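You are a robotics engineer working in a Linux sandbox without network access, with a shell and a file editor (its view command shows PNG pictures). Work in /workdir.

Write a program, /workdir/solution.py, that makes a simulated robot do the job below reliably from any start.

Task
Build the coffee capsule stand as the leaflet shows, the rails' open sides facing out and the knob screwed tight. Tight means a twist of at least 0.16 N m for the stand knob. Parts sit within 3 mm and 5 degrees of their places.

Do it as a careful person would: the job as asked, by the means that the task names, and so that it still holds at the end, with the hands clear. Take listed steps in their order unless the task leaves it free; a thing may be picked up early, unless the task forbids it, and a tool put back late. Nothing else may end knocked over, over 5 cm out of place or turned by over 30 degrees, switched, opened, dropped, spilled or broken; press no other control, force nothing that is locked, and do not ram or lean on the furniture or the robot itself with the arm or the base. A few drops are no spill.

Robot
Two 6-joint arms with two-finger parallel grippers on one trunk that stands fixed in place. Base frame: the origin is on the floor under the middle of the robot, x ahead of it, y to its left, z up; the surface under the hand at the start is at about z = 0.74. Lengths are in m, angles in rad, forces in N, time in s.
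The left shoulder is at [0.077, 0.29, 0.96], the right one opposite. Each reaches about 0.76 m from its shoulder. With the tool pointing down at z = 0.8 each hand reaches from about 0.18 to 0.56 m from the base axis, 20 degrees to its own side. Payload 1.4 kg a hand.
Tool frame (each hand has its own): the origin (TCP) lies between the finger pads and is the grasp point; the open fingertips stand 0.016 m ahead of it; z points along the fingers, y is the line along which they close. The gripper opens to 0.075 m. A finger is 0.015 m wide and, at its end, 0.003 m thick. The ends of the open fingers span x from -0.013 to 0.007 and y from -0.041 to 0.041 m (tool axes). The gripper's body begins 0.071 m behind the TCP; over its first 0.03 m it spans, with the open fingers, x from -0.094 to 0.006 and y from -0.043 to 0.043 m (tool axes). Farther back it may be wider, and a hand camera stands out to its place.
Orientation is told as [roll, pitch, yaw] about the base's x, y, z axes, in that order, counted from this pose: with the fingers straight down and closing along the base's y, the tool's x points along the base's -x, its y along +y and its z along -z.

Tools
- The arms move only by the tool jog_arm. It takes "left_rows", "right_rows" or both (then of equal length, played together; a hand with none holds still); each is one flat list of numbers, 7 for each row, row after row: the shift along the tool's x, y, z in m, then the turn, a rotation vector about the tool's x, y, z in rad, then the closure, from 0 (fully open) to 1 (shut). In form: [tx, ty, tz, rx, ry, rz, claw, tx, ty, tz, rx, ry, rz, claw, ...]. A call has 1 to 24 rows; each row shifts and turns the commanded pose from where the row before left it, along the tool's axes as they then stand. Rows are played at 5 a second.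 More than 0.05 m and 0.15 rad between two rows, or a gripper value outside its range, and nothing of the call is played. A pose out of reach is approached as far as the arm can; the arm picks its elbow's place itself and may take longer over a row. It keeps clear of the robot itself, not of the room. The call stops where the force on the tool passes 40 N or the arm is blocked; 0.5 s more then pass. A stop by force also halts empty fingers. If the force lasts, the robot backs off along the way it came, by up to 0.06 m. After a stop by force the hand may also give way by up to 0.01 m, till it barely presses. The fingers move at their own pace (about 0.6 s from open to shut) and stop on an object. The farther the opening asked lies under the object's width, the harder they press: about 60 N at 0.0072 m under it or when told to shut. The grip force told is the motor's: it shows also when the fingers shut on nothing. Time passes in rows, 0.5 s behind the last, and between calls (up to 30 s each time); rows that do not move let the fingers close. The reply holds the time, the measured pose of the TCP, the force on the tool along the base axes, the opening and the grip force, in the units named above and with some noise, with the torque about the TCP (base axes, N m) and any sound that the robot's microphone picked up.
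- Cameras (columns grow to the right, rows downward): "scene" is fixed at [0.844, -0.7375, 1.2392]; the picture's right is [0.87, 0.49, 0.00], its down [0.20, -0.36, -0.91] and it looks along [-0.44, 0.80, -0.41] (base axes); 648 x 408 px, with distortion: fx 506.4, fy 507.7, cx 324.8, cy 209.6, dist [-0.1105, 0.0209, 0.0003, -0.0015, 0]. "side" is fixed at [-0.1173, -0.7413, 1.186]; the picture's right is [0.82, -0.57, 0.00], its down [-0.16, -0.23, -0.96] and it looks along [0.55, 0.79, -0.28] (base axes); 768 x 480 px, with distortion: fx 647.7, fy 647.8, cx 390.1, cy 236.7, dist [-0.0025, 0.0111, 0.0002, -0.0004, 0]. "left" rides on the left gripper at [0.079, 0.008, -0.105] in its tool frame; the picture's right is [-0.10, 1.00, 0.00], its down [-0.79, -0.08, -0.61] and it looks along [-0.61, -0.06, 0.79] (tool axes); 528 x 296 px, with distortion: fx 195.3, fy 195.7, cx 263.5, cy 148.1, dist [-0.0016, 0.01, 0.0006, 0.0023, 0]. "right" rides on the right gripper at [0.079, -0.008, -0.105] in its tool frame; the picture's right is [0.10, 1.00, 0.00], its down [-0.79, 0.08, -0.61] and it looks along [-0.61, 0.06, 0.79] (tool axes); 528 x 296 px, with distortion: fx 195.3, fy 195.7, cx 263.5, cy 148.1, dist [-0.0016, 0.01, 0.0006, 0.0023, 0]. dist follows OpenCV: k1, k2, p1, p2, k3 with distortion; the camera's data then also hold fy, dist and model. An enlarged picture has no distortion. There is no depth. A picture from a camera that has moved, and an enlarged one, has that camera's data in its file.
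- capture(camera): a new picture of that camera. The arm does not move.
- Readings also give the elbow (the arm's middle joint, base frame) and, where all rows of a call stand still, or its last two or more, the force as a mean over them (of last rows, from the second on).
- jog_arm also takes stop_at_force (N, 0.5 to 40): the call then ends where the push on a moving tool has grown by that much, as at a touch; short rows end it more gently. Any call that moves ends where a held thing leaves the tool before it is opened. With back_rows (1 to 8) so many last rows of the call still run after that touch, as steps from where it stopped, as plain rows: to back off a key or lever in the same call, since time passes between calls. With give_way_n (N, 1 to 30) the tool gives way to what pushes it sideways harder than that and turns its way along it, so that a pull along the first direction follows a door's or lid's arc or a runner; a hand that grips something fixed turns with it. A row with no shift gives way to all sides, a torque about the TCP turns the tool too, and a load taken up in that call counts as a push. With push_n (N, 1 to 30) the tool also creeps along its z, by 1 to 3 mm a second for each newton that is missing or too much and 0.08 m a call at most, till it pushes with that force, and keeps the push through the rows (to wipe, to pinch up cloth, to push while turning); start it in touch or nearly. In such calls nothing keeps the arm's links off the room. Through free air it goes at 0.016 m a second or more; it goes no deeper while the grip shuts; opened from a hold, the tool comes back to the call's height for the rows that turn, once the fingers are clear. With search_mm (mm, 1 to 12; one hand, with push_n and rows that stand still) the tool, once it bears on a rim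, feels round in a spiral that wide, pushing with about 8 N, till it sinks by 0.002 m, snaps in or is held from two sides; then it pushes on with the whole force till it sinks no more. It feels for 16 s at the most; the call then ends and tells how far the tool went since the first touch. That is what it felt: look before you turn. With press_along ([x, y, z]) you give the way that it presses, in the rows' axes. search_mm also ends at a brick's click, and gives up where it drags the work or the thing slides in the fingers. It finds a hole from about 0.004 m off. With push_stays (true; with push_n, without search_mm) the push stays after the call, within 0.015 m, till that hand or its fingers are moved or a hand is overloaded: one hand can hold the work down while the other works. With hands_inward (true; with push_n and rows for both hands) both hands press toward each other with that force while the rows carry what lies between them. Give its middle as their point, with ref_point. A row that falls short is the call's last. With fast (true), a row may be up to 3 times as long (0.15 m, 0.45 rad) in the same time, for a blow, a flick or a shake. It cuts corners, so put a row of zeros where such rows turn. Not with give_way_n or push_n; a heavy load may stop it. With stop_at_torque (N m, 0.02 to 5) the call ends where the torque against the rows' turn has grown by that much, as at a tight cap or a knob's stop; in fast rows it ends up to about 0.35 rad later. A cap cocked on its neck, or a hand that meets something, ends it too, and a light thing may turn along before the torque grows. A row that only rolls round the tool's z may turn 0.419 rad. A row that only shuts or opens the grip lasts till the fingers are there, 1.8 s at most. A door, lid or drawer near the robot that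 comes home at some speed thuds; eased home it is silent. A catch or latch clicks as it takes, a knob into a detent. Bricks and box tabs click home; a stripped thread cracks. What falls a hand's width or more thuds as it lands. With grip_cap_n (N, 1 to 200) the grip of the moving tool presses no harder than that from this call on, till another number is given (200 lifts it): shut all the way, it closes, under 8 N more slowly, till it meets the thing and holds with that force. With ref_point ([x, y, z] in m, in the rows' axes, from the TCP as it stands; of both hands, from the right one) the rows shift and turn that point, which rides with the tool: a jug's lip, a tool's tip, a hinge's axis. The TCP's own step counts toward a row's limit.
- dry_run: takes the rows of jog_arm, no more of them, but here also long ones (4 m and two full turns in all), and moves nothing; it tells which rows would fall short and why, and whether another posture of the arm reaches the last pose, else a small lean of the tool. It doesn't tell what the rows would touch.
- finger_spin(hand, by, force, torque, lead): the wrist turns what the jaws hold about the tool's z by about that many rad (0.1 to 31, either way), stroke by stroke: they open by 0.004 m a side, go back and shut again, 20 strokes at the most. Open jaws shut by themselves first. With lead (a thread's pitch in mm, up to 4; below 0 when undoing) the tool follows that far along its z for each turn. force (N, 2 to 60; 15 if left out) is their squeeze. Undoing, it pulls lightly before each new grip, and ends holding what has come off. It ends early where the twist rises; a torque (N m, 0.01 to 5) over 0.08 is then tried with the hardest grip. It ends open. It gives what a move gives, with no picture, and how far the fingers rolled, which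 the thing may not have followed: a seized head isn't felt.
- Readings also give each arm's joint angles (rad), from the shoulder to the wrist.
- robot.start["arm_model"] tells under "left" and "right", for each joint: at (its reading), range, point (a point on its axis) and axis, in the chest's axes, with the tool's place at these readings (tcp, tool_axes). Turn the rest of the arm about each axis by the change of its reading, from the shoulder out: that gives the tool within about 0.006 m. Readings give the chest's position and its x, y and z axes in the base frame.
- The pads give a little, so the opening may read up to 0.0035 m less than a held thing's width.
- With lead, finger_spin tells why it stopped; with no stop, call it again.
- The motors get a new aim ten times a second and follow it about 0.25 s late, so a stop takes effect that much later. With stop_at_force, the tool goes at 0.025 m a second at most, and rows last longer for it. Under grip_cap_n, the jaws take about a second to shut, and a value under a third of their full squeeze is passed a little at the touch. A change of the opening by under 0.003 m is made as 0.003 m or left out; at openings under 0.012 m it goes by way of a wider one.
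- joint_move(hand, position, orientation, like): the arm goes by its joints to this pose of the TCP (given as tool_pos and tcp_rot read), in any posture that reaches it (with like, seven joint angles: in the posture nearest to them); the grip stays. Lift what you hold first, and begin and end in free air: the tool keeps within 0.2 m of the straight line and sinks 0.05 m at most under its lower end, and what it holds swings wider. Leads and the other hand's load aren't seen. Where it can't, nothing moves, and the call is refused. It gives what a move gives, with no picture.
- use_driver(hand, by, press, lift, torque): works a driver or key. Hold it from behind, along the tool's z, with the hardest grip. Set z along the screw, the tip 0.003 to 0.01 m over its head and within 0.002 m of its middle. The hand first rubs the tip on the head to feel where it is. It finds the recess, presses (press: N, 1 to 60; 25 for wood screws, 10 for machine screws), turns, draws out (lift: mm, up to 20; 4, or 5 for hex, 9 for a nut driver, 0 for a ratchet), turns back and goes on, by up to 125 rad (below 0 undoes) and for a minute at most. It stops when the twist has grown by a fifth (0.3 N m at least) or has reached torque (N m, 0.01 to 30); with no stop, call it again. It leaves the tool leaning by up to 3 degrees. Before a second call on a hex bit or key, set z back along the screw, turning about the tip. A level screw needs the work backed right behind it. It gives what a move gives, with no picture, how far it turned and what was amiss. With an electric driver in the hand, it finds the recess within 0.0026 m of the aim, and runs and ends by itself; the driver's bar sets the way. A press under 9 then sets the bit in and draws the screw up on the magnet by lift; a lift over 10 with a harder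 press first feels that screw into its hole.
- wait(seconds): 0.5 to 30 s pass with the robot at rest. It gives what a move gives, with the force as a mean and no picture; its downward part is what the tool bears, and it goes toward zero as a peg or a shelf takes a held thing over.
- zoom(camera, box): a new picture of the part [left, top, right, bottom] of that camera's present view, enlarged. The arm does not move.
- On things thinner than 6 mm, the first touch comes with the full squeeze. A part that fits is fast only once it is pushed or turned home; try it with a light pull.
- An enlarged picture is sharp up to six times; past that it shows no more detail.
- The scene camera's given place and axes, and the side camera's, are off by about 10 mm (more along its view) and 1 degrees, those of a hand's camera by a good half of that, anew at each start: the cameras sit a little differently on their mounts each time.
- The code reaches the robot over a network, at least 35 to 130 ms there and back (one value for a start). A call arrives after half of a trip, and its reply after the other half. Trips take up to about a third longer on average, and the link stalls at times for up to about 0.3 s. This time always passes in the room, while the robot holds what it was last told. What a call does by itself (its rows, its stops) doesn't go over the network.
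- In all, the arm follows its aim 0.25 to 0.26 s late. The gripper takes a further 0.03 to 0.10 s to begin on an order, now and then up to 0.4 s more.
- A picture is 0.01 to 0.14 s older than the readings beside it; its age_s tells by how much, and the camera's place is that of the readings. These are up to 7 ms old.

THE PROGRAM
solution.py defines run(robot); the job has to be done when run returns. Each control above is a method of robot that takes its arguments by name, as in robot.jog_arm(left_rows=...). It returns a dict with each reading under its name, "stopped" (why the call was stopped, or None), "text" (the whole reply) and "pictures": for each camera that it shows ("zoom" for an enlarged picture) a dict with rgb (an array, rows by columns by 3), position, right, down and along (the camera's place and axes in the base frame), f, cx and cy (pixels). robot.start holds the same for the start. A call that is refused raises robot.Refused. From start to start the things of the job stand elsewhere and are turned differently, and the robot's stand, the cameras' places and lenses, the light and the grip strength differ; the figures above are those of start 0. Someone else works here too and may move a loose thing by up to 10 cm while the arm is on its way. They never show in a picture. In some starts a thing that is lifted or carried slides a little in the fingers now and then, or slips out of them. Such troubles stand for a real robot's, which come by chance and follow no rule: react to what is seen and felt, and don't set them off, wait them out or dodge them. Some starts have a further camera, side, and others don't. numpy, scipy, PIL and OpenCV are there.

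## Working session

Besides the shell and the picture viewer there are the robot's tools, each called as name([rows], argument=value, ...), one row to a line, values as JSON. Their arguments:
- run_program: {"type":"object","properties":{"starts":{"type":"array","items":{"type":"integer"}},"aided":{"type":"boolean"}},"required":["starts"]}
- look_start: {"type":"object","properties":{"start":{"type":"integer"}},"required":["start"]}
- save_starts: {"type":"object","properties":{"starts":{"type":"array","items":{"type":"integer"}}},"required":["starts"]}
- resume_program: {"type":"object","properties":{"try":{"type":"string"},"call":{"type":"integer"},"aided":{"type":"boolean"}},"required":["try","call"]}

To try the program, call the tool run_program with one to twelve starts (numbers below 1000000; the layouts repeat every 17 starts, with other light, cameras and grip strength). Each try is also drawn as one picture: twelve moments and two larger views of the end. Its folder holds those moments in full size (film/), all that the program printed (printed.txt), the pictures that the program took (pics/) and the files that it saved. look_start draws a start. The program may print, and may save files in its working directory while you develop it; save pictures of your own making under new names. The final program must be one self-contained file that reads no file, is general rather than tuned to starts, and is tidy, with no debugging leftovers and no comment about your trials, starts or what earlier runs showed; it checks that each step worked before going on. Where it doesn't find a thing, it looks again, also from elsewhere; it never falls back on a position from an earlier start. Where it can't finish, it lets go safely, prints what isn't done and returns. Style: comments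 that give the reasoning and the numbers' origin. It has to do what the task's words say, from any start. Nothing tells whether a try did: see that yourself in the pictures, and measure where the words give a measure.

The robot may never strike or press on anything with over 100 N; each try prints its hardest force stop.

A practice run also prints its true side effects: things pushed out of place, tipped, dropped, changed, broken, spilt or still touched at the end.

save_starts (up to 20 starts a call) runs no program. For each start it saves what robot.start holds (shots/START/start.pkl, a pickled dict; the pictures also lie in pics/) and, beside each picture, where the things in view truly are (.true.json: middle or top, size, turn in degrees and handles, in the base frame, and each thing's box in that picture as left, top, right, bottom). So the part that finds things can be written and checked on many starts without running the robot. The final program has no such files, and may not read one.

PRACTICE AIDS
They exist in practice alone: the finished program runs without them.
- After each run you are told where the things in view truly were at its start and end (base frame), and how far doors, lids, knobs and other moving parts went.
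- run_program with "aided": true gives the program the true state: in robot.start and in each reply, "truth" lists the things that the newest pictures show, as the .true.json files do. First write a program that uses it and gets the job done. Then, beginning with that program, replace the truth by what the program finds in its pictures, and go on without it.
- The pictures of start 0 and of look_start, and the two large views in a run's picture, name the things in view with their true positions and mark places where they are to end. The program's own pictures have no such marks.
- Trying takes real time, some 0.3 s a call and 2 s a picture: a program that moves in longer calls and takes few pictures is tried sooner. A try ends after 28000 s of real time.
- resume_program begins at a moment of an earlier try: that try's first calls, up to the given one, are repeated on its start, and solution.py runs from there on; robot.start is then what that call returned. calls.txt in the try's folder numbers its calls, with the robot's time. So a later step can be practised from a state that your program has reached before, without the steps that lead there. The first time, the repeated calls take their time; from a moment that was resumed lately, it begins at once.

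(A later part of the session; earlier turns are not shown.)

```bash
cd /workdir; cat dev/a_geom.py dev/b_shapes.py dev/c_vision.py
```

```text
import functools
import heapq
import itertools

import cv2
import numpy as np
from scipy.optimize import least_squares
from scipy.spatial import ConvexHull
from scipy.spatial.transform import Rotation

MM = 0.001
DEG = np.pi / 180
UP = np.array([0.0, 0.0, 1.0])


# ---------------------------------------------------------------------------
# Rigid motions
# ---------------------------------------------------------------------------

def rot(vector):
    return cv2.Rodrigues(np.asarray(vector, float))[0]


def rotvec(R):
    return Rotation.from_matrix(R).as_rotvec()


def frame(place=(0, 0, 0), R=np.eye(3)):
    T = np.eye(4)
    T[:3, :3], T[:3, 3] = R, place
    return T


def upright(place, yaw=0.0):
    return frame(place, rot([0, 0, yaw]))


def inv(T):
    return frame(-T[:3, :3].T @ T[:3, 3], T[:3, :3].T)


def apply(T, points):
    return np.asarray(points, float) @ T[:3, :3].T + T[:3, 3]


def nudged(T, step):
    """T shifted by step[:3] and turned about its own origin by step[3:], in outer axes."""
    return frame(T[:3, 3] + step[:3], rot(step[3:]) @ T[:3, :3])


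def offset(A, B):
    """The step that nudges A to B."""
    return np.r_[B[:3, 3] - A[:3, 3], rotvec(B[:3, :3] @ A[:3, :3].T)]


def raised(T, height):
    return frame(height * UP) @ T


def norm(v):
    return np.linalg.norm(v, axis=-1)


def unit(v):
    return v / np.maximum(norm(v), 1e-12)[..., None]


def wrap(angle, period=2 * np.pi):
    return (angle + period / 2) % period - period / 2


def bearing_of(v):
    return np.arctan2(v[1], v[0])


def level(angle):
    return np.array([np.cos(angle), np.sin(angle), 0.0])


def tilt_of(T):
    return np.arccos(np.clip(T[2, 2], -1, 1))


# ---------------------------------------------------------------------------
# Shapes: what the parts look like, in mm, measured in enlarged pictures
# ---------------------------------------------------------------------------

class Shape:
    """Edges that show in a picture, and convex solids that hide what is behind them."""

    def __init__(self, spacing=0.7, channels=(1, 1, 1)):
        self.spacing, self.channels = spacing * MM, np.array(channels, np.float32)
        self.points, self.tangents = np.zeros((0, 3)), np.zeros((0, 3))
        self.labels = np.zeros(0, int)
        self.barrels, self.solids = [], []

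    def _edge(self, points, tangents):
        self.labels = np.r_[self.labels, np.full(len(points), self.labels.max(initial=-1) + 1)]
        self.points = np.vstack([self.points, points])
        self.tangents = np.vstack([self.tangents, np.broadcast_to(tangents, points.shape)])

    def line(self, *corners):
        for a, b in itertools.pairwise(np.array(corners, float) * MM):
            n = max(2, int(norm(b - a) / self.spacing))
            self._edge(a + np.outer((np.arange(n) + 1) / (n + 1), b - a), unit(b - a))

    def loop(self, outline, z):
        self.line(*[(x, y, z) for x, y in [*outline, outline[0]]])

    def circle(self, radius, z):
        a = np.linspace(0, 2 * np.pi, int(2 * np.pi * radius * MM / self.spacing), endpoint=False)
        self._edge(np.c_[radius * np.cos(a), radius * np.sin(a), z + 0 * a] * MM,
                   np.c_[-np.sin(a), np.cos(a), 0 * a])

    def barrel(self, radius, z0, z1):
        """A round flank: its outline depends on where it is seen from."""
        self.barrels.append((radius * MM, np.arange((z0 + 0.5) * MM, z1 * MM, self.spacing)))

    def solid(self, corners):
        corners = np.array(corners, float) * MM
        planes = np.unique(ConvexHull(corners).equations.round(7), axis=0)
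        self.solids.append((planes, corners))

    def block(self, outline, z0, z1):
        self.solid([(x, y, z) for x, y in outline for z in (z0, z1)])

    def prism(self, outline, z0, z1):
        self.block(outline, z0, z1)
        self.loop(outline, z0)
        self.loop(outline, z1)
        for x, y in outline:
            self.line((x, y, z0), (x, y, z1))

    def edges_from(self, eye):
        points, tangents, labels = [self.points], [self.tangents], [self.labels]
        for (radius, z), side in itertools.product(self.barrels, (-1, 1)):
            if norm(eye[:2]) > 1.2 * radius:
                a = bearing_of(eye) + side * np.arccos(radius / norm(eye[:2]))
                points.append(radius * level(a) + np.outer(z, UP))
                tangents.append(np.tile(UP, (len(z), 1)))
                labels.append(np.full(len(z), 500 + len(labels)))
        return np.vstack(points), np.vstack(tangents), np.concatenate(labels)

    def hides(self, eye, points, skin):
        """Which sight lines pass through a solid that is grown by skin."""
        hidden = np.zeros(len(points), bool)
        rays = points - eye
        aims = unit(rays)
        for planes, corners in self.solids:
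            middle = corners.mean(0)
            near = norm(np.cross(aims, middle - eye)) < norm(corners - middle).max() + abs(skin)
            near &= ~hidden
            if near.any():
                height = planes[:, :3] @ eye + planes[:, 3] - skin
                rate = rays[near] @ planes[:, :3].T + 1e-13
                t = -height / rate
                enters = np.where(rate < 0, t, 0).max(1)
                leaves = np.where(rate > 0, t, 1).min(1)
                hidden[near] = np.maximum(enters, 0) < np.minimum(leaves, 1)
        return hidden

    def distance(self, points):
        """A lower bound of the distance to the solids; below 0 inside."""
        return np.min([(points @ p[:, :3].T + p[:, 3]).max(-1) for p, _ in self.solids], axis=0)

    def cloud(self):
        """Points about 9 mm apart all over the solids, so that the 10 mm rod can't slip through."""
        cloud = []
        for _, corners in self.solids:
            for a, b, c in corners[ConvexHull(corners).simplices]:
                n = int(norm(np.array([a - b, b - c, c - a])).max() / 0.007) + 1
                i, j = np.tril_indices(n + 1)
                cloud.append(a + np.outer((i - j) / n, b - a) + np.outer(j / n, c - a))
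        cloud = np.vstack([corners for _, corners in self.solids] + cloud)
        return cloud[np.unique((cloud / 0.009).round(), axis=0, return_index=True)[1]]

    def radius(self):
        return max(norm(corners).max() for _, corners in self.solids)


def oblong(x0, x1, y0, y1):
    return [(x0, y0), (x1, y0), (x1, y1), (x0, y1)]


def polygon(radius, sides=20):
    a = (np.arange(sides) + 0.5) * 2 * np.pi / sides
    return list(zip(radius * np.cos(a), radius * np.sin(a)))


MAT = (-186, 126, -346, 346)        # the green mat's edges, from the rod


def mat_shape():
    # In red alone the wooden rim looks like the table, so that one sharp edge is left.
    s = Shape(2, channels=(1.7, 0, 0))
    s.loop(oblong(*MAT), 0)
    return s


def foot_shape():
    s = Shape()
    for radius, z in ((60, 2), (60, 12), (5, 16), (5, 176.2), (2, 186.3)):
        s.circle(radius, z)
    s.barrel(5, 16, 176)
    s.block(polygon(60, 32), 0, 12)
    s.block(polygon(5, 12), 12, 176.2)
    s.block(polygon(3, 8), 176, 185.3)
    return s


def holder_shape():
    s = Shape(1)
    s.prism(oblong(-13.9, 13.9, -29.9, 29.9), 0, 11.8)
    return s


def rail_shape():
    """Origin: midway between the tabs. The open side faces -x."""
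    s = Shape()
    half = 57.5
    section = [(3.9, 25.9), (-7.4, 25.9), (-7.4, 19.6), (-4.5, 19.6), (-4.5, 23), (0, 23)]
    section += [(x, -y) for x, y in reversed(section)]
    wide, narrow = oblong(-4, 4, -14, 14), oblong(-2.25, 2.25, -12.25, 12.25)
    s.block(oblong(0, 3.9, -25.9, 25.9), -half, half)
    for side in (-1, 1):
        s.block(oblong(-7.4, 3.9, 19.6 * side, 25.9 * side), -half, half)
        for x, y in section[:3]:
            s.line((x, y * side, -half), (x, y * side, half))
        s.loop(section, half * side)
        s.prism(wide, half * side, 64.6 * side)
        s.loop(narrow, 67.6 * side)
        s.solid([(*c, 64.6 * side) for c in wide] + [(*c, 67.6 * side) for c in narrow])
    return s


def disc_shape():
    """Origin: the middle of the underside. The slots lie across +-x and +-y."""
    s = Shape()
    s.prism(polygon(62 / np.cos(np.pi / 8), 8), 0, 10.8)
    for k in range(4):
        turn = rot([0, 0, k * np.pi / 2])[:2, :2]
        s.loop([turn @ c for c in oblong(35.5, 44.5, -14.5, 14.5)], 10.8)
    for radius, z in ((15, 10.8), (15, 24.9), (5.4, 24.9)):
        s.circle(radius, z)
    s.barrel(15, 10.8, 24.9)
    s.block(polygon(15), 10, 24.9)
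    return s


def ring_shape():
    s = Shape(0.4)
    for radius, z in ((16, 0), (16, 3.1), (16, 5.9), (16, 9), (5.4, 9)):
        s.circle(radius, z)
    s.block(polygon(16), 0, 9)
    return s


def knob_shape():
    s = Shape(0.4)
    s.circle(14, 0)
    s.circle(14, 17.9)
    s.barrel(14.2, 0, 17.9)
    s.solid([(*c, z) for r, z in ((14, 0), (14, 17.9), (7.5, 22.5)) for c in polygon(r)])
    return s


@functools.cache
def hand_shape(opening):
    """In the tool's frame. The outline of the fingers serves to find the camera's mount."""
    s = Shape(0.5)
    for side in (-1, 1):
        def at(x, thickness, z):
            return x, side * (opening / 2 + thickness), z
        s.line(at(6.5, 2.55, 15), at(6.5, 7.45, -11.8), at(6.5, 15, -30))
        s.line(at(-6.85, 0.1, 15), at(-22.8, 0.3, -4), at(-39.6, 1.6, -24))
        s.line(at(5.5, 0.1, 16), at(-5, 0.1, 16))
        s.line(at(6, 0.2, 15.8), at(6, 1.7, 15.8))
        sections = [(-6, 2.4, 16), (-30, 7.5, -12), (-70, 26, -50), (-94, 28, -58)]
        for pair in itertools.pairwise(sections):
            s.solid([at(x, t, z) for back, thickness, z in pair for x in (back, 6.5) for t in (0, thickness)])
    s.block(oblong(-95, 7, -opening / 2 - 30, opening / 2 + 30), -71, -52)
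    s.block(oblong(-95, 7, -45, 45), -102, -57)
    return s


def wrist_shape():
    """In the tool's frame: the wrist, the camera's bar and the camera."""
    s = Shape()
    s.block([(x - 44, y) for x, y in polygon(34, 8)], -200, -100)
    s.block(oblong(-125, -60, -32, 32), -200, -135)
    s.block(oblong(-20, 85, -12, 12), -128, -110)
    s.block(oblong(70, 108, -23, 23), -135, -96)
    return s


# ---------------------------------------------------------------------------
# Seeing: poses are found by laying the shapes' edges on the pictures' edges
# ---------------------------------------------------------------------------

class Body:
    """A shape at a pose, which may ride on another body."""

    def __init__(self, name, shape, local=None, parent=None, skin=-0.1 * MM):
        self.name, self.shape, self.local, self.parent, self.skin = name, shape, local, parent, skin

    @property
    def pose(self):
        return self.local if self.parent is None else self.parent.pose @ self.local

    @property
    def place(self):
        return self.pose[:3, 3]

    @property
    def known(self):
        return self.local is not None and (self.parent is None or self.parent.known)

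    def put(self, pose, parent=None):
        self.parent = parent
        self.local = pose if parent is None else inv(parent.pose) @ pose

    def rides_on(self, other):
        return self is other or (self.parent is not None and self.parent.rides_on(other))


class View:
    """An undistorted picture, and the camera (a Body) that took it."""

    def __init__(self, picture, camera):
        self.camera, self.rgb = camera, picture["rgb"]
        self.f, self.centre = picture["f"], np.array([picture["cx"], picture["cy"]]) - 0.5
        self.size = np.array(self.rgb.shape[1::-1])

    def tones(self):
        # The root evens out the contrast of edges on dark and on bright parts.
        return cv2.GaussianBlur(16 * np.sqrt(self.rgb.astype(np.float32) + 6), (0, 0), 0.7)

    def project(self, points):
        c = apply(inv(self.camera.pose), points)
        return self.centre + self.f * c[..., :2] / np.maximum(c[..., 2:], 1e-4)

    def inside(self, pixels, margin=2):
        return ((pixels >= margin) & (pixels <= self.size - 1 - margin)).all(-1)

    def rays(self, pixels):
        """Directions in the camera's axes."""
        xy = (np.asarray(pixels, float) - self.centre) / self.f
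        return np.concatenate([xy, np.ones_like(xy[..., :1])], axis=-1)

    def uncovered(self, bodies):
        """An image that is 0 on the bodies and right beside them, and 1 elsewhere."""
        image = np.ones(self.rgb.shape[:2], np.float32)
        for body in bodies:
            for _, corners in body.shape.solids:
                points = apply(body.pose, corners)
                if apply(inv(self.camera.pose), points)[:, 2].min() > 0.01:
                    hull = cv2.convexHull(self.project(points).astype(np.int32))
                    cv2.polylines(cv2.fillConvexPoly(image, hull, 0), [hull], True, 0, 7)
        return image

    def edge_maps(self, covering=(), explained=()):
        """For each of 8 directions, how clear (0 to 1) an edge runs within a pixel of each place.

        Left out is all that the covering bodies take up, and the edges of explained traces.
        """
        gx, gy = (cv2.Sobel(self.tones, cv2.CV_32F, *d, scale=1 / 8) for d in ((1, 0), (0, 1)))
        xx, xy, yy = ((a * b).sum(-1) for a, b in ((gx, gx), (gx, gy), (gy, gy)))
        strength = np.hypot(xx - yy, 2 * xy)
        clear = strength / (cv2.dilate(strength, np.ones((3, 3))) + 12 + 4 * np.median(strength))
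        clear *= self.uncovered(covering)
        turn = np.arctan2(2 * xy, xx - yy) - np.arange(8)[:, None, None] * np.pi / 4
        maps = np.array([cv2.dilate(m, np.ones((3, 3))) for m in clear * np.maximum(np.cos(turn), 0) ** 3])
        for trace in explained:
            trace.project()
            for k, (u, v) in zip(trace.directions(), trace.pixels.round().astype(int)):
                maps[np.arange(k - 1, k + 2) % 8, v - 3:v + 4, u - 3:u + 4] = 0
        maps[:, [0, -1]] = maps[:, :, [0, -1]] = 0
        return maps.astype(np.float32)

    def hidden(self, points, bodies):
        hidden = np.zeros(len(points), bool)
        for body in bodies:
            back, rest = inv(body.pose), ~hidden
            hidden[rest] = body.shape.hides(apply(back, self.camera.place),
                                            apply(back, points[rest]), body.skin)
        return hidden


def sample(image, pixels):
    flat = pixels.reshape(-1, 2).astype(np.float32)
    grid = np.resize(flat, (len(flat) // 1024 + 1, 1024, 2))    # remap limits each side's length
    values = cv2.remap(image, grid, None, cv2.INTER_LINEAR, borderMode=cv2.BORDER_REPLICATE)
    return values.reshape(-1, *image.shape[2:])[:len(flat)].reshape(pixels.shape[:-1] + image.shape[2:])


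class Trace:
    """The edges of one body that one view should show, thinned to a point every few pixels."""

    def __init__(self, view, body, scene, every=4):
        self.view, self.body = view, body
        points, tangents, labels = body.shape.edges_from(apply(inv(body.pose), view.camera.place))
        world = apply(body.pose, points)
        pixels = view.project(world)
        keep = np.flatnonzero(view.inside(pixels, 4))
        cells = (pixels[keep] // every).astype(int) @ [1, 1000] + labels[keep] * 1000000
        keep = keep[np.sort(np.unique(cells, return_index=True)[1])]
        keep = keep[~view.hidden(world[keep], scene)]
        self.points, self.tangents, self.labels = points[keep], tangents[keep], labels[keep]

    def project(self):
        T = self.body.pose
        self.world = apply(T, self.points)
        self.pixels = self.view.project(self.world)
        self.along = unit(self.view.project(apply(T, self.points + 1e-4 * self.tangents)) - self.pixels)
        self.across = self.along[:, ::-1] * [1, -1]

    def importance(self):
        """Short edges count nearly like long ones, or a rail that slid along itself would pass."""
        _, edge, lengths = np.unique(self.labels, return_inverse=True, return_counts=True)
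        return np.minimum(1, 12 / lengths[edge]) ** 0.75

    def directions(self):
        return (np.arctan2(self.across[:, 1], self.across[:, 0]) * 8 / np.pi).round().astype(int) % 8

    def support(self, maps, shifts):
        """How well the edge maps bear the trace out, for each shift of the body."""
        if len(self.points) < 12:
            return np.zeros(len(shifts))
        self.project()
        weights = np.cumsum(self.importance())
        back, some = inv(self.view.camera.pose), np.unique(np.searchsorted(weights, np.linspace(0, weights[-1], 70)))
        x, y, z = (np.float32(apply(back, self.world[some]).T)[:, None]
                   + np.float32(back[:3, :3] @ shifts.T)[:, :, None])
        scale = self.view.f / np.maximum(z, 1e-3)
        u, v = (np.clip(c * scale + (middle + 0.5), 0, size - 1).astype(int)
                for c, middle, size in zip((x, y), self.view.centre, self.view.size))
        return maps[self.directions()[some], v, u].mean(1)

    def match(self, reach):
        """For each point, the most likely picture edge within reach (px) across it."""
        self.project()
        step = max(0.5, reach / 16)
        s = np.arange(-int(reach / step) - 3, int(reach / step) + 4) * step
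        line = self.pixels[:, None] + s[:, None] * self.across[:, None]
        profile = sum(sample(self.view.tones, line + k * self.along[:, None]) for k in (-1.5, 0, 1.5)) / 3
        slope = norm((profile[:, 2:] - profile[:, :-2]) * self.body.shape.channels) / (2 * step)
        before, here, after, s = slope[:, :-2], slope[:, 1:-1], slope[:, 2:], s[2:-2]
        peak = (here >= before) & (here > after) & (here > 2.5)
        merit = peak * here / (here + 10) * np.exp(-(s / reach) ** 2)
        at = np.arange(len(merit)), merit.argmax(1)
        bend = np.minimum(before[at] - 2 * here[at] + after[at], -1e-6)
        self.miss = s[at[1]] + step * np.clip(0.5 * (before[at] - after[at]) / bend, -0.5, 0.5)
        self.found = self.pixels + self.miss[:, None] * self.across
        self.weight = peak[at] * here[at] ** 2 / (here[at] ** 2 + 36)

    def gradient(self):
        """How many pixels each point moves across its edge for a metre along each base axis."""
        camera = self.view.camera.pose
        c = apply(inv(camera), self.world)
        g = np.c_[self.across, -(self.across * c[:, :2]).sum(1) / c[:, 2]] * self.view.f / c[:, 2:]
        return g @ camera[:3, :3].T

    def hits(self):
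        return (np.abs(self.miss) < 1.3) & (self.weight > 0.2)


def fit(views, bodies, scene, free, reaches):
    """Moves the free bodies till the edges of `bodies` lie on those in the views.

    free maps a body to (expected pose, spread): six standard deviations of a step from that
    pose, in its parent's axes. Returns the traces, which tell how well the edges were met.
    """
    order = list(free)
    stiffness = np.concatenate([np.asarray(free[b][1], float) ** -2 for b in order])
    for k, reach in enumerate(reaches):
        if k % 2 == 0:
            traces = [Trace(v, b, scene) for v in views for b in bodies]
            traces = [t for t in traces if len(t.points) > 2]
        for t in traces:
            t.match(reach)
        for _ in range(3):
            H = np.diag(stiffness)
            pull = stiffness * np.concatenate([offset(b.local, free[b][0]) for b in order])
            for t in traces:
                t.project()
                t.miss = ((t.found - t.pixels) * t.across).sum(1)
                g, J = t.gradient(), np.zeros((len(t.miss), len(pull)))
                for i, b in enumerate(order):
                    sign = t.body.rides_on(b) - t.view.camera.rides_on(b)
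                    if sign:
                        axes = sign * (np.eye(3) if b.parent is None else b.parent.pose[:3, :3])
                        J[:, 6 * i:6 * i + 6] = np.c_[g @ axes, np.cross(t.world - b.place, g) @ axes]
                w = t.weight / (1 + (t.miss / (0.45 * reach)) ** 2) ** 2
                H += J.T @ (w[:, None] * J)
                pull += J.T @ (w * t.miss)
            for b, step in zip(order, np.linalg.solve(H, pull).reshape(-1, 6)):
                b.local = nudged(b.local, step)
    spread = np.linalg.inv(H)
    for i, b in enumerate(order):
        b.doubt = spread[6 * i:6 * i + 6, 6 * i:6 * i + 6]
    return traces


def share_met(traces, body=None):
    traces = [t for t in traces if body in (None, t.body)]
    return sum(t.importance() @ t.hits() for t in traces) / max(1, sum(t.importance().sum() for t in traces))
```

```bash
cd /workdir; cat dev/d_arm.py
```

```text
# ---------------------------------------------------------------------------
# One arm: its reach, the error of its readings, and its motions
# ---------------------------------------------------------------------------

class Trouble(Exception):
    """A step did not work out."""


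class Hopeless(Exception):
    """Trying again would not help."""


FINGERS_DOWN = np.diag([-1.0, 1.0, -1.0])
WIDE_OPEN = 75      # mm


def attitude(heading, lean):
    """Jaws level, the fingers leaning from straight down toward heading."""
    return rot([0, 0, heading]) @ rot([0, -lean, 0]) @ FINGERS_DOWN


def heading_of(T):
    return bearing_of(T[:3, 1]) - np.pi / 2


def lean_of(T):
    return np.arctan2(T[:3, 2] @ level(heading_of(T)), -T[2, 2])


def steps(A, B, shift, turn):
    """Poses on the straight way from A (left out) to B, at most shift and turn apart."""
    d = offset(A, B)
    n = int(max(norm(d[:3]) / shift, norm(d[3:]) / turn)) + 1
    return [nudged(A, d * i / n) for i in range(1, n + 1)]


def camera_pose(picture):
    u, _, vt = np.linalg.svd(np.array([picture["right"], picture["down"], picture["along"]]).T)
    return frame(picture["position"], u @ vt)


class Linkage:
    """The arm in closed form: a turret, three parallel hinges, a side hinge and a roll."""

    def __init__(self, model, chest):
        used = [0, 1, 3, 4, 5, 6]       # the model's third joint is a dummy
        point, axis = np.array(model["point"])[used] + chest, np.array(model["axis"])[used]
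        at, self.ranges = np.array(model["at"])[used], np.array(model["range"])[used]
        wrist = point[4] + axis[4] * ((point[5] - point[4]) @ axis[4])
        tool = frame(np.add(model["tcp"], chest), np.array(model["tool_axes"]).T)
        self.wrist = apply(inv(tool), wrist)
        self.base = np.r_[point[0, :2], point[1, 2]]
        self.stand_off = norm(point[1] - self.base)
        self.upper, self.fore, self.palm = norm(np.array([point[2], point[3], wrist]) - point[1:4])
        self.zero = 0
        self.zero = at - self.solve(tool)[0]
        # The side hinge's and the roll's ranges are even about their middles: no sign is needed.
        self.zero[[0, 4, 5]] = 0, self.ranges[4].mean(), 0

    def solve(self, T):
        """Joint angles, the length (m) that the arm has to spare, and the joints' points and axes."""
        wrist, x, z = apply(T, self.wrist), T[:3, 0], T[:3, 2]
        turret = bearing_of(wrist - self.base)
        out, across = level(turret), level(turret + np.pi / 2)
        palm = np.arctan2(z @ out, z[2]) % (2 * np.pi)
        side_axis = np.cos(palm) * out - np.sin(palm) * UP
        shoulder = self.base + self.stand_off * out
        hinge = wrist - self.palm * (np.sin(palm) * out + np.cos(palm) * UP)
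        ahead, above = (hinge - shoulder) @ out, hinge[2] - shoulder[2]
        span, a, b = np.hypot(ahead, above), self.upper, self.fore
        bend = np.arccos(np.clip((span ** 2 - a * a - b * b) / (2 * a * b), -1, 1))
        upper = np.arctan2(ahead, above) - np.arctan2(b * np.sin(bend), a + b * np.cos(bend))
        elbow = shoulder + a * (np.sin(upper) * out + np.cos(upper) * UP)
        angles = np.array([turret, upper, bend, palm - upper - bend, np.arcsin(z @ across),
                           np.arctan2(-side_axis @ T[:3, 1], side_axis @ x)]) + self.zero
        return (angles, a + b - span, np.array([self.base, shoulder, elbow, hinge, wrist, wrist]),
                np.array([UP, across, across, across, side_axis, z]))

    def slack(self, T):
        """How far (m) the pose is inside the arm's reach; a joint's spare turn counts at 0.2 m."""
        angles, spare, _, _ = self.solve(T)
        turn = min((angles - self.ranges[:, 0]).min(), (self.ranges[:, 1] - angles).min())
        return min(spare, 0.2 * turn)


class ReadingError:
    """Where the tool truly is, given where it is read: a Gaussian process over sightings.

    The error is mostly that of joints whose zero is off, the wrist's by the most. Smooth
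    terms in posture and in time take up the rest (sag, play).
    """

    JOINTS = np.array([0.7, 0.8, 1.0, 2.5, 2.0, 2.5]) * DEG
    TOOL = np.array([1.5 * MM, 1 * MM, 3 * MM] + [0.6 * DEG] * 3)
    BASE = np.array([8 * MM] * 3 + [0.2 * DEG] * 3)
    REST = np.array([0.7 * MM] * 3 + [0.2 * DEG] * 3)

    def __init__(self, linkage):
        self.linkage = linkage
        self.features, self.angles, self.errors = np.zeros((0, 18)), np.zeros((0, 6)), np.zeros(0)
        self.inverse = np.zeros((0, 0))
        # The place is true to some millimetres amid the work, however the joints are off.
        self.usual = 0
        self.usual = np.diag([1, 1, 1, 0, 0, 0]) @ self._joint_effects(
            frame([0.38, linkage.base[1] / 3, 0.9], FINGERS_DOWN))[1]

    def _joint_effects(self, T):
        angles, _, points, axes = self.linkage.solve(T)
        return angles, np.vstack([np.cross(axes, T[:3, 3] - points).T, axes.T]) - self.usual

    def _describe(self, T):
        angles, effects = self._joint_effects(T)
        return angles, np.c_[effects * self.JOINTS, np.kron(np.eye(2), T[:3, :3]) * self.TOOL,
                             np.diag(self.BASE)]

    def _kernel(self, angles, features, index):
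        apart = norm(angles[:, None] - self.angles)
        since = np.abs(index[:, None] - np.arange(len(self.angles)))
        likeness = np.exp(-(apart / 0.6) ** 2) + 0.4 * np.exp(-apart / 0.3 - since / 3)
        return features @ self.features.T + np.kron(likeness, np.diag(self.REST ** 2))

    def learn(self, read, true):
        angles, features = self._describe(read)
        self.angles = np.vstack([self.angles, angles])[-60:]
        self.features = np.vstack([self.features, features])[-360:]
        self.errors = np.r_[self.errors, offset(read, true)][-360:]
        n = len(self.angles)
        noise = np.diag(np.tile((0.3 * self.REST) ** 2, n))
        self.inverse = np.linalg.inv(self._kernel(self.angles, self.features, np.arange(n)) + noise)

    def at(self, read):
        """The step from the read pose to the true one, and its standard deviations."""
        angles, features = self._describe(read)
        k = self._kernel(angles[None], features, np.array([len(self.angles) - 1]))
        gain = k @ self.inverse
        variance = (features ** 2).sum(1) + 1.8 * self.REST ** 2 - (gain * k).sum(1)
        return gain @ self.errors, np.sqrt(variance)


class Arm:
    """All poses that an Arm takes and gives are true ones, unless they are called read or aim."""

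    def __init__(self, robot, side):
        self.robot, self.side, self.reply = robot, side, robot.start
        self.sign = 1 if side == "left" else -1
        self.linkage = Linkage(robot.start["arm_model"][side], np.array(robot.start["chest position"]))
        self.error = ReadingError(self.linkage)
        self.aim, self.gap, self.load = self.read, WIDE_OPEN, None
        self.lens = robot.start["pictures"][side]
        self.hand = Body(side + " hand", hand_shape(WIDE_OPEN), self.read, skin=1 * MM)
        self.wrist = Body(side + " wrist", wrist_shape(), frame(), self.hand)
        self.told_mount = inv(self.read) @ camera_pose(self.lens)
        self.camera = Body(side + " camera", None, self.told_mount, self.hand)
        self.mat_colour = None

    def value(self, name):
        return np.array(self.reply[f"{self.side}_{name}"])

    @property
    def read(self):
        turn = Rotation.from_euler("xyz", self.value("tcp_rot")).as_matrix()
        return frame(self.value("tool_pos"), turn @ FINGERS_DOWN)

    @property
    def pose(self):
        return self.hand.local

    @property
    def opening(self):
        return float(self.value("grip_width")) / MM

    @property
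    def holding(self):
        """The opening reads up to 3.5 mm under the width of what is held."""
        return self.load is not None and -4.5 < self.opening - self.load.width < 2.5

    @property
    def lead(self):
        """From the tool to its aim. Each mm beyond the friction's 3 presses with about 0.5 N."""
        return offset(self.read, self.aim)

    def toward(self, place):
        return bearing_of(place - self.linkage.base)

    def reading_for(self, T):
        read = nudged(T, -self.error.at(T)[0])
        return nudged(T, -self.error.at(read)[0])

    def slack(self, T):
        return self.linkage.slack(nudged(T, -self.error.at(T)[0]))

    def _play(self, aims, **options):
        for first in range(0, len(aims), 24):
            rows = []
            for aim in aims[first:first + 24]:
                step = inv(self.aim) @ aim
                rows += [*step[:3, 3], *rotvec(step[:3, :3]), 1 - self.gap / WIDE_OPEN]
                self.aim = aim
            self.reply = self.robot.jog_arm(**{self.side + "_rows": [float(v) for v in rows]}, **options)
            self.hand.local = nudged(self.read, self.error.at(self.read)[0])
            self.hand.shape = hand_shape(round(self.opening))
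            if self.reply["stopped"]:
                self.aim = self.read
                raise Trouble(f"the {self.side} arm stopped: {self.reply['stopped']}")

    def move(self, *poses, speed=0.18, rest=1, **options):
        """Straight through the poses, at speed (m/s); rest is the number of still rows at the end."""
        aims, last = [], nudged(self.aim, self.error.at(self.aim)[0])
        for pose in poses:
            aims += [self.reading_for(T) for T in steps(last, pose, speed / 5, 0.135)]
            last = pose
        self._play(aims + aims[-1:] * rest, **options)

    def shift(self, step, rest=0):
        """Nudges the aim, which keeps whatever lead it has over the joints' friction."""
        aims = steps(self.aim, nudged(self.aim, np.r_[step, 0, 0, 0][:6]), 0.01, 0.06)
        self._play(aims + aims[-1:] * rest)

    def settle(self, T, point=(0, 0, 0), across=0.7 * MM, height=1.5 * MM):
        """Friction leaves the tool short of its aim: add what is missing till it is at T.

        The joints stick and slip by about 1 mm, so the limits, which hold for the given
        point of the tool, are eased try by try.
        """
        for ease in np.linspace(1, 2, 12):
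            miss, off = offset(self.pose, T), apply(T, point) - apply(self.pose, point)
            if max(norm(off[:2]) / across, abs(off[2]) / height, norm(miss[3:]) / (0.8 * DEG)) < ease:
                return
            self.shift(0.8 * miss)

    def wriggle(self, radius):
        """Draws a star about the aim, from hardly pressing to the present push."""
        ways = [np.r_[radius * np.sin(k * np.pi / 3) * level(k * np.pi / 17) + 7 * MM * (1 - k / 48) * UP,
                      0, 0, 4 * radius * np.sin(k * np.pi / 8)] for k in range(1, 49)]
        self._play([nudged(self.aim, way) for way in ways])

    def relax(self):
        """Takes back the aim's lead, so that the hand neither presses nor springs off."""
        self.shift(offset(self.aim, self.read))

    def grip(self, gap, force=200):
        """Sets the opening (mm); shut on a thing, the fingers press with force (N) at most."""
        if gap != self.gap or gap == 0:
            self.gap = gap
            self._play([self.aim] * 2, grip_cap_n=force)

    def picture(self, points=None):
        """The whole view, or one enlarged about the points as far as it stays sharp (6 times)."""
        size = np.array(self.lens["rgb"].shape[1::-1], float)
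        middle, part = size / 2, 1.0
        if points is not None:
            c = apply(inv(self.camera.pose), points)
            pixels = [self.lens["cx"], self.lens["cy"]] + self.lens["f"] * c[:, :2] / np.maximum(c[:, 2:], 0.01)
            low, high = np.clip(pixels.min(0) - 7, 0, size), np.clip(pixels.max(0) + 7, 0, size)
            part = np.clip(((high - low) / size).max(), 1 / 6, 1)
            middle = np.clip((low + high) / 2, part * size / 2, size - part * size / 2)
        box = np.clip([middle - part * size / 2, middle + part * size / 2], 0, size)
        reply = self.robot.zoom(camera=self.side, box=[float(v) for v in box.ravel()])
        return View(reply["pictures"]["zoom"], self.camera)
```

```bash
cd /workdir; cat dev/e_bench.py dev/f_find.py
```

```text
# ---------------------------------------------------------------------------
# The bench: where everything is, and ways between it all
# ---------------------------------------------------------------------------

TABLE_Z = 0.74                  # from the task
BOARD_Z = TABLE_Z + 12 * MM
ROD_TOP = 186.3 * MM            # over the board, as are the seats
RING_SEAT, BLACK_SEAT, CREAM_SEAT = 16 * MM, 25 * MM, 150.8 * MM
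KNOB_START, KNOB_SEAT = 183.5 * MM, 177.1 * MM     # where its thread catches, and where it ends
PLATE = 10.8 * MM               # a disc's thickness
RAIL_HALF = 57.5 * MM           # from a rail's middle to its shoulders
TAB = 10.1 * MM                 # the length of a rail's tab
SLOT_RADIUS = 40 * MM


def spread(across, height, tilt, yaw):
    """Standard deviations of a pose, from mm and degrees."""
    return np.array([across * MM, across * MM, height * MM, tilt * DEG, tilt * DEG, yaw * DEG])


def room_shape():
    """From the rod: the board, the table, both walls and the space that the leaflet may take."""
    s = Shape()
    s.block(oblong(-190, 130, -350, 350), -50, 0)
    s.block(oblong(-240, 600, -700, 700), -80, -12)
    s.block(oblong(-600, 600, 580, 900), -80, 900)
    s.block(oblong(-600, 600, -900, -560), -80, 900)
    s.solid([(x, y, z) for x, z in ((185, -12), (350, 260), (600, 260), (600, -12)) for y in (-400, 400)])
    return s


def trunk_shape():
    """In the base frame: the beam that carries the arms."""
    s = Shape()
    s.block(oblong(-200, 180, -430, 430), 700, 885)
    return s


def turned(tilt, step, period=360):
    """Attitudes that are tipped by tilt about the part's y, one for each step of yaw (degrees)."""
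    return [rot([0, 0, yaw * DEG]) @ rot([0, tilt * DEG, 0]) for yaw in np.arange(0, period, step)]


class Part(Body):
    """A part of the kit; its pose is None while it is lost.

    rests are the attitudes that it can lie in, the usual one first. The fingers take it
    at grip (mm, in its own frame), where it is width mm wide.
    """

    def __init__(self, name, shape, rests, width=None, grip=(0, 0, 0)):
        super().__init__(name, shape)
        self.rests, self.width, self.grip = rests, width, np.array(grip) * MM
        self.bottom = shape.cloud[:, 2].min() * UP
        self.last_pose = self.seat = None

    @property
    def outline(self):
        return apply(self.pose, self.shape.cloud)

    def lose(self):
        if self.known:
            self.last_pose = self.pose
        self.local = self.parent = self.seat = None


class Bench:
    def __init__(self, robot):
        self.left, self.right = self.arms = Arm(robot, "left"), Arm(robot, "right")
        self.busy = self.right      # the arm that moved last
        # The board's origin is the spot where the foot comes set down on it.
        self.board = Body("board", mat_shape())
        self.holders = [Body("holder", holder_shape(), frame([x, y, 0]), self.board)
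                        for y in (-0.17, -0.27) for x in (-0.08, 0.02)]
        self.room = [Body("room", room_shape(), frame(), self.board), Body("trunk", trunk_shape(), frame())]
        flat = [np.eye(3)]
        self.foot = Part("foot", foot_shape(), flat)
        self.ring = Part("bearing", ring_shape(), flat + turned(20, 45) + turned(40, 30), 32, (0, 0, 7))
        self.knob = Part("knob", knob_shape(), flat + turned(90, 20), 28, (0, 0, 12))
        self.black, self.cream = [Part(colour + " disc", disc_shape(), turned(0, 7.5, 90), 30, (0, 0, 21))
                                  for colour in ("black", "cream")]
        self.rails = [Part("rail", rail_shape(), turned(90, 5, 180) + turned(-90, 5, 180), 52, (-2, 0, 36))
                      for _ in self.holders]
        for rail, holder in zip(self.rails, self.holders):
            rail.parent, rail.local = self.board, raised(holder.local, 12 * MM + RAIL_HALF)
        self.parts = [self.foot, self.ring, self.black, *self.rails, self.cream, self.knob]

    def other(self, arm):
        return self.right if arm is self.left else self.left

    def things(self):
        return self.holders + [p for p in self.parts if p.known]

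    def scene(self, arm):
        """All that can hide something from this arm's camera."""
        return [arm.hand, self.other(arm).hand, self.other(arm).wrist] + self.things()

    # -- looking --

    def find_mount(self, arm):
        """The camera sits some millimetres off its told place; its own fingers show by how much."""
        fingers = Body("fingers", hand_shape(round(arm.opening)), frame(), arm.hand)
        box = [(x, y, z) for x, z in ((0.015, 0.02), (-0.02, -0.025)) for y in (-0.052, 0.052)]
        view = arm.picture(apply(arm.pose, box))
        traces = fit([view], [fingers], [], {arm.camera: (arm.told_mount, spread(5, 5, 0.1, 0.1))},
                     (40, 30, 20, 15, 10, 8, 5, 3, 2, 2))
        return share_met(traces)

    def measure(self, arm, views, parts):
        """Fits the hand to the board, and the parts ({part: spread}) along with it.

        The first view is the whole one; what is found there leads on to the enlarged ones.
        """
        step, doubt = arm.error.at(arm.read)
        arm.hand.local = nudged(arm.read, step)
        hand, loose = {arm.hand: (arm.pose, doubt)}, {p: (p.local, s) for p, s in parts.items()}
        marks = [b for b in (self.board, *self.holders, self.foot) if b.known]
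        scene = self.scene(arm)
        fit(views[:1], marks, scene, hand, (8, 5, 3, 2))
        if parts:
            moving = [b for b in self.things() if any(b.rides_on(p) for p in parts)]
            fit(views[:1], moving, scene, loose, (8, 6, 4, 3))
            fit(views[1:], moving, scene, loose, (8, 6, 4, 3))
            marks += [b for b in moving if b not in marks]
        return fit(views, marks, scene, hand | loose, (4, 3, 2, 2))

    def look(self, arm):
        self.measure(arm, [arm.picture()], {})
        arm.error.learn(arm.read, arm.pose)

    # -- moving about --

    def clearance(self, arm, T, ignore=(), gap=None):
        """The least distance from the hand at T, and from what it holds, to anything else."""
        hand = arm.hand.shape if gap is None else hand_shape(gap)
        cloud = [hand.cloud, arm.wrist.shape.cloud]
        if arm.load is not None and arm.load not in ignore:
            cloud.append(apply(arm.load.local, arm.load.shape.cloud))
        cloud, least = apply(T, np.vstack(cloud)), 0.05
        for body in self.room + self.things() + [self.other(arm).hand, self.other(arm).wrist]:
            if body is not arm.load and body not in ignore:
                pose = body.pose
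                near = cloud[norm(cloud - pose[:3, 3]) < body.shape.radius + 0.05]
                if len(near):
                    least = min(least, body.shape.distance(apply(inv(pose), near)).min())
        return least

    def route(self, arm, goal):
        """Waypoints to goal that are in reach and keep 15 mm off things, less near both ends."""
        start = arm.pose
        ends = [(T[:3, 3], self.clearance(arm, T) - 1.5 * MM) for T in (start, goal)]
        least_slack = min(0.008, arm.slack(start) - 0.002, arm.slack(goal) - 0.002)

        def allowed(T):
            margin = min([0.015] + [room + 0.2 * max(0, norm(T[:3, 3] - p) - 0.04) for p, room in ends])
            return arm.slack(T) > least_slack and self.clearance(arm, T) > margin

        def backed_off(T, rise, back, lean):
            heading = heading_of(T)
            return nudged(T, np.r_[rise * UP - back * level(arm.toward(T[:3, 3])),
                                   -lean * level(heading + np.pi / 2)])

        # The shortest way through a small set of poses over and behind both ends; a leg is
        # checked only when the search comes to use it.
        nodes = [start, goal]
        between = nudged(start, offset(start, goal) / 2)
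        for T, rise, back, lean in itertools.product((start, between, goal), (0, 0.04, 0.09, 0.15, 0.22),
                                                     (-0.06, 0, 0.06, 0.14), (0, 0.3)):
            if rise or back:
                nodes.append(backed_off(T, rise, back, lean))
        places = np.array([T[:3, 3] for T in nodes])
        to_goal = norm(places - places[1])
        queue, done = [(0.0, 0.0, [0])], set()
        while queue:
            _, length, way = heapq.heappop(queue)
            i = way[-1]
            if i in done:
                continue
            if i > 1 and not allowed(nodes[i]):
                done.add(i)
            elif i == 0 or all(allowed(T) for T in steps(nodes[way[-2]], nodes[i], 0.012, 0.08)):
                if i == 1:
                    return [nodes[k] for k in way[1:]]
                done.add(i)
                for k in set(range(len(nodes))) - done:
                    longer = length + norm(places[k] - places[i]) + 0.02
                    heapq.heappush(queue, (longer + to_goal[k], longer, way + [k]))
        raise Trouble(f"no clear way for the {arm.side} arm")

    def travel(self, arm, goal):
        self.park(self.other(arm))
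        self.busy = arm
        arm.move(*self.route(arm, goal))

    def park(self, arm):
        """Out of the other arm's way, and off the wall on its own side."""
        y = np.clip(self.board.place[1] + arm.sign * 0.4, -0.42, 0.42)
        goal = frame([0.3, y, 1.0], attitude(0, 15 * DEG))
        if norm(offset(arm.pose, goal)[:3]) > 0.02:
            arm.move(*self.route(arm, goal))


# ---------------------------------------------------------------------------
# Finding the board and the parts
# ---------------------------------------------------------------------------

def grid(xs, ys, z=0.0):
    return np.array([(x, y, z) for x in xs for y in ys])


CELL = 0.06         # within such a square a part looks about the same everywhere
WITHIN_CELL = grid(*[np.arange(-CELL / 2, CELL / 2, 2.5 * MM)] * 2)
CELLS = grid(np.arange(-0.22, 0.21, CELL), np.arange(-0.48, 0.49, CELL))    # the table about the board
UPRIGHT_BONUS = 0.06    # a tipped pose has to fit this much better than an upright one


class Finder(Bench):
    def mat_rim(self, arm, view):
        """Pixels on the outline of the mat's green."""
        logs = np.log(cv2.GaussianBlur(view.rgb.astype(np.float32), (0, 0), 1) + 4)
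        red, green, blue = np.moveaxis(logs, 2, 0)
        # Ratios of the colours hardly change with the light. The greener half of what lies
        # amid the expected board is taken as the mat's own colour in this camera.
        hue = np.dstack([green - red, green - blue, 0.12 * green])
        points = self.board.place + grid(np.linspace(-0.13, 0.07, 12), np.linspace(-0.2, 0.2, 20))
        pixels = view.project(points)
        pixels = pixels[view.inside(pixels) & ~view.hidden(points, [arm.hand])]
        pixels = pixels[np.argsort(sample(hue, pixels)[:, 0])[len(pixels) // 2:]]
        arm.mat_colour = np.median(sample(view.rgb, pixels), axis=0)
        mat = np.uint8(norm(hue - np.median(sample(hue, pixels), axis=0)) < 0.11)
        mat = cv2.morphologyEx(mat, cv2.MORPH_OPEN, np.ones((3, 3)))
        # Things on the mat bite into its outline; its own edges lie on the convex hull.
        rim = [np.zeros((0, 2))]
        for contour in cv2.findContours(mat, cv2.RETR_EXTERNAL, cv2.CHAIN_APPROX_NONE)[0]:
            if cv2.contourArea(contour) > 400:
                sides, pixels = ConvexHull(contour[:, 0]).equations, contour[::3, 0]
                rim.append(pixels[(pixels @ sides[:, :2].T + sides[:, 2]).max(1) > -2])
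        rim = np.vstack(rim)
        return rim[view.inside(rim, 8) & (sample(view.uncovered([arm.hand]), rim) > 0)]

    def first_fix(self, arm, view, doubt):
        """Places the hand against the board, which may be off by doubt (m). Tells if it worked."""
        rays, read = view.rays(self.mat_rim(arm, view)), arm.read
        limits = np.array([doubt, doubt, 0.01, 0.1, 0.1, 0.1])

        def misses(step, scale):
            camera = nudged(read, step) @ arm.camera.local
            ways = rays @ camera[:3, :3].T
            on_board = camera[:3, 3] + ways * (BOARD_Z - camera[2, 3]) / np.minimum(ways[:, 2:], -0.05)
            beyond = ((on_board - self.board.place)[:, [0, 0, 1, 1]] - np.multiply(MAT, MM)) * [-1, 1, -1, 1]
            miss = (beyond.max(1) + 2 * MM) / scale     # the rim's pixels lie just inside the mat
            return np.r_[miss / np.hypot(1, miss), step / limits]

        fixes = []
        for start in doubt * grid((-0.4, 0, 0.4), (-0.7, 0, 0.7)):
            step = np.r_[start, 0, 0, 0]
            for scale in (0.04, 0.015, 0.005):
                result = least_squares(misses, step, args=(scale,), x_scale=[0.01] * 3 + [0.05] * 3)
                step = result.x
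            fixes.append(result)
        arm.hand.local = nudged(read, min(fixes, key=lambda r: r.cost).x)
        traces = fit([view], [self.board, *self.holders, *self.rails], self.scene(arm),
                     {arm.hand: (read, limits)}, (6, 4, 3, 3, 2, 2))
        return share_met(traces, self.board) > 0.6 and share_met(traces) > 0.6

    def find_board(self):
        """From over the table's near edge each camera takes in the whole board.

        The left arm's readings settle where the board is; all else is measured against the board.
        """
        self.board.local = frame([0.46, 0, BOARD_Z])     # amid the arms' reach, till it is seen
        for arm in self.arms:
            arm.move(frame([0.28, arm.sign * 0.26, 1.01], attitude(0, 5 * DEG)))
        for arm, doubt in zip(self.arms, (0.12, 0.02)):
            for x, y in ((0.26, 0.1), (0.23, 0.04), (0.3, 0.15), (0.27, 0.22), (0.33, 0.05)):
                arm.move(frame([x, arm.sign * y, 1.0], FINGERS_DOWN))
                self.find_mount(arm)
                if self.first_fix(arm, arm.picture(), doubt):
                    break
            else:
                raise Trouble(f"the {arm.side} camera does not find the work board")
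            if arm is self.left:
                back = frame(arm.read[:3, 3] - arm.hand.place)
                back[2, 3] = 0
                self.board.local, arm.hand.local = back @ self.board.local, back @ arm.pose
            arm.error.learn(arm.read, arm.pose)
            # Two more sightings with the wrist turned tell the joints' errors apart.
            for x, y, heading, lean in ((0.3, 0.17, 20, 10), (0.34, 0.28, 45, 20)):
                arm.move(frame([x, arm.sign * y, 1.0], attitude(-arm.sign * heading * DEG, lean * DEG)))
                self.look(arm)

    def ground(self, places):
        x, y, _ = (places - self.board.place).T / MM
        return np.where((MAT[0] - 6 < x) & (x < MAT[1] + 6) & (abs(y) < MAT[3] + 6), BOARD_Z, TABLE_Z)

    def hunches(self, view, maps, part, lift):
        """The likeliest spots for the part, the best first, each as a list of poses."""
        scored, middles = [], self.board.place + CELLS
        for middle in middles[view.inside(view.project(middles), -5)]:
            shifts = WITHIN_CELL + np.outer(self.ground(middle + WITHIN_CELL) - BOARD_Z, UP)
            for R in part.rests:
                ghost = Body(part.name, part.shape, frame(middle + (lift - (part.shape.cloud @ R[2]).min()) * UP, R))
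                support = Trace(view, ghost, [ghost], 3).support(maps, shifts) + UPRIGHT_BONUS * (R[2, 2] > 0.99)
                scored.append((support.max(), frame(shifts[support.argmax()]) @ ghost.pose))
        spots = []
        for support, pose in sorted(scored, key=lambda s: -s[0])[:200]:
            if support > 0.3:
                same = [s for s in spots if norm(s[0][:2, 3] - pose[:2, 3]) < 0.025]
                same[0].append(pose) if same else spots.append([pose])
        return spots

    def confirm(self, arm, part, poses):
        """Tries the poses on an enlarged picture and keeps the best, if its edges are well met."""
        view, best, most = arm.picture(apply(poses[0], part.shape.cloud)), None, 0.8
        for pose in poses:
            part.put(pose)
            level_rest = tilt_of(pose) < 5 * DEG
            doubt = spread(4, 2, 1.5 if level_rest else 8, 8)
            traces = fit([view], [part], self.scene(arm), {part: (pose, doubt)}, (16, 12, 8, 6, 4, 3, 2, 2))
            merit = share_met(traces) + UPRIGHT_BONUS * level_rest
            self.note(view, part, traces, merit)
            if merit > most and len(traces[0].points) > 0.55 * len(Trace(view, part, [part]).points):
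                # The two discs are of one shape; the black one is darker than the mat.
                plate = view.project(apply(part.pose, [[x * MM, y * MM, PLATE] for x, y in polygon(52)]))
                light = np.percentile(sample(view.rgb, plate)[:, 1], 70) > 1.15 * arm.mat_colour[1]
                if part is not (self.black if light else self.cream):
                    best, most = part.pose, merit
        part.local = best
        return best is not None

    def note(self, *a): pass

    def viewpoints(self, points):
        """(arm, pose, how well it shows each point) for poses high over the board."""
        for arm, x, y, turn, lean in itertools.product(self.arms, (0.25, 0.33, 0.41), np.arange(-0.3, 0.31, 0.1),
                                                       (-50, 0, 50), (3, 15)):
            place = np.array([x, np.clip(self.board.place[1] + y, -0.4, 0.4), 0.99])
            T = frame(place, attitude(arm.toward(place) + turn * DEG, lean * DEG))
            if arm.sign * y > -0.15 and arm.slack(T) > 0.012:
                view = View(arm.lens, Body("camera", None, T @ arm.camera.local))
                scene = [Body("hand", arm.hand.shape, T, skin=8 * MM), *self.things()]
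                seen = view.inside(view.project(points), 25) & ~view.hidden(points, scene)
                yield arm, T, seen * np.minimum(1, 0.4 / norm(points - view.camera.place)) ** 3

    def search(self, part, arm, expected=()):
        """Looks from one place after another, each time for most of what is not yet seen."""
        points = self.board.place + CELLS + 0.015 * UP
        unseen = np.where(self.ground(points) == BOARD_Z, 1.0, 0.2)
        if part.last_pose is not None:
            unseen += 10 * np.exp(-(norm(points[:, :2] - part.last_pose[:2, 3]) / 0.1) ** 2)
            expected = [*expected, part.last_pose]
        options = None
        # Later rounds allow for a part that has come to lie on a disc or on the foot.
        for lift in [0] * 5 + [12 * MM, 36 * MM, 0] * 3:
            view = arm.picture()
            maps = view.edge_maps([arm.hand, self.other(arm).hand, self.other(arm).wrist],
                                  [Trace(view, b, self.scene(arm), 2) for b in (self.board, *self.things())])
            if any(self.confirm(arm, part, [T]) for T in expected if view.inside(view.project(T[:3, 3]), 10)):
                return
            if any(self.confirm(arm, part, poses[:6]) for poses in self.hunches(view, maps, part, lift)[:4]):
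                return
            options = options or list(self.viewpoints(points))
            arm, T, seen = options.pop(np.argmax([seen @ unseen for _, _, seen in options]))
            unseen *= 1 - 0.85 * seen
            arm.grip(WIDE_OPEN)
            self.travel(arm, T)
            self.look(arm)
        raise Hopeless(f"the {part.name} is nowhere to be seen")
```

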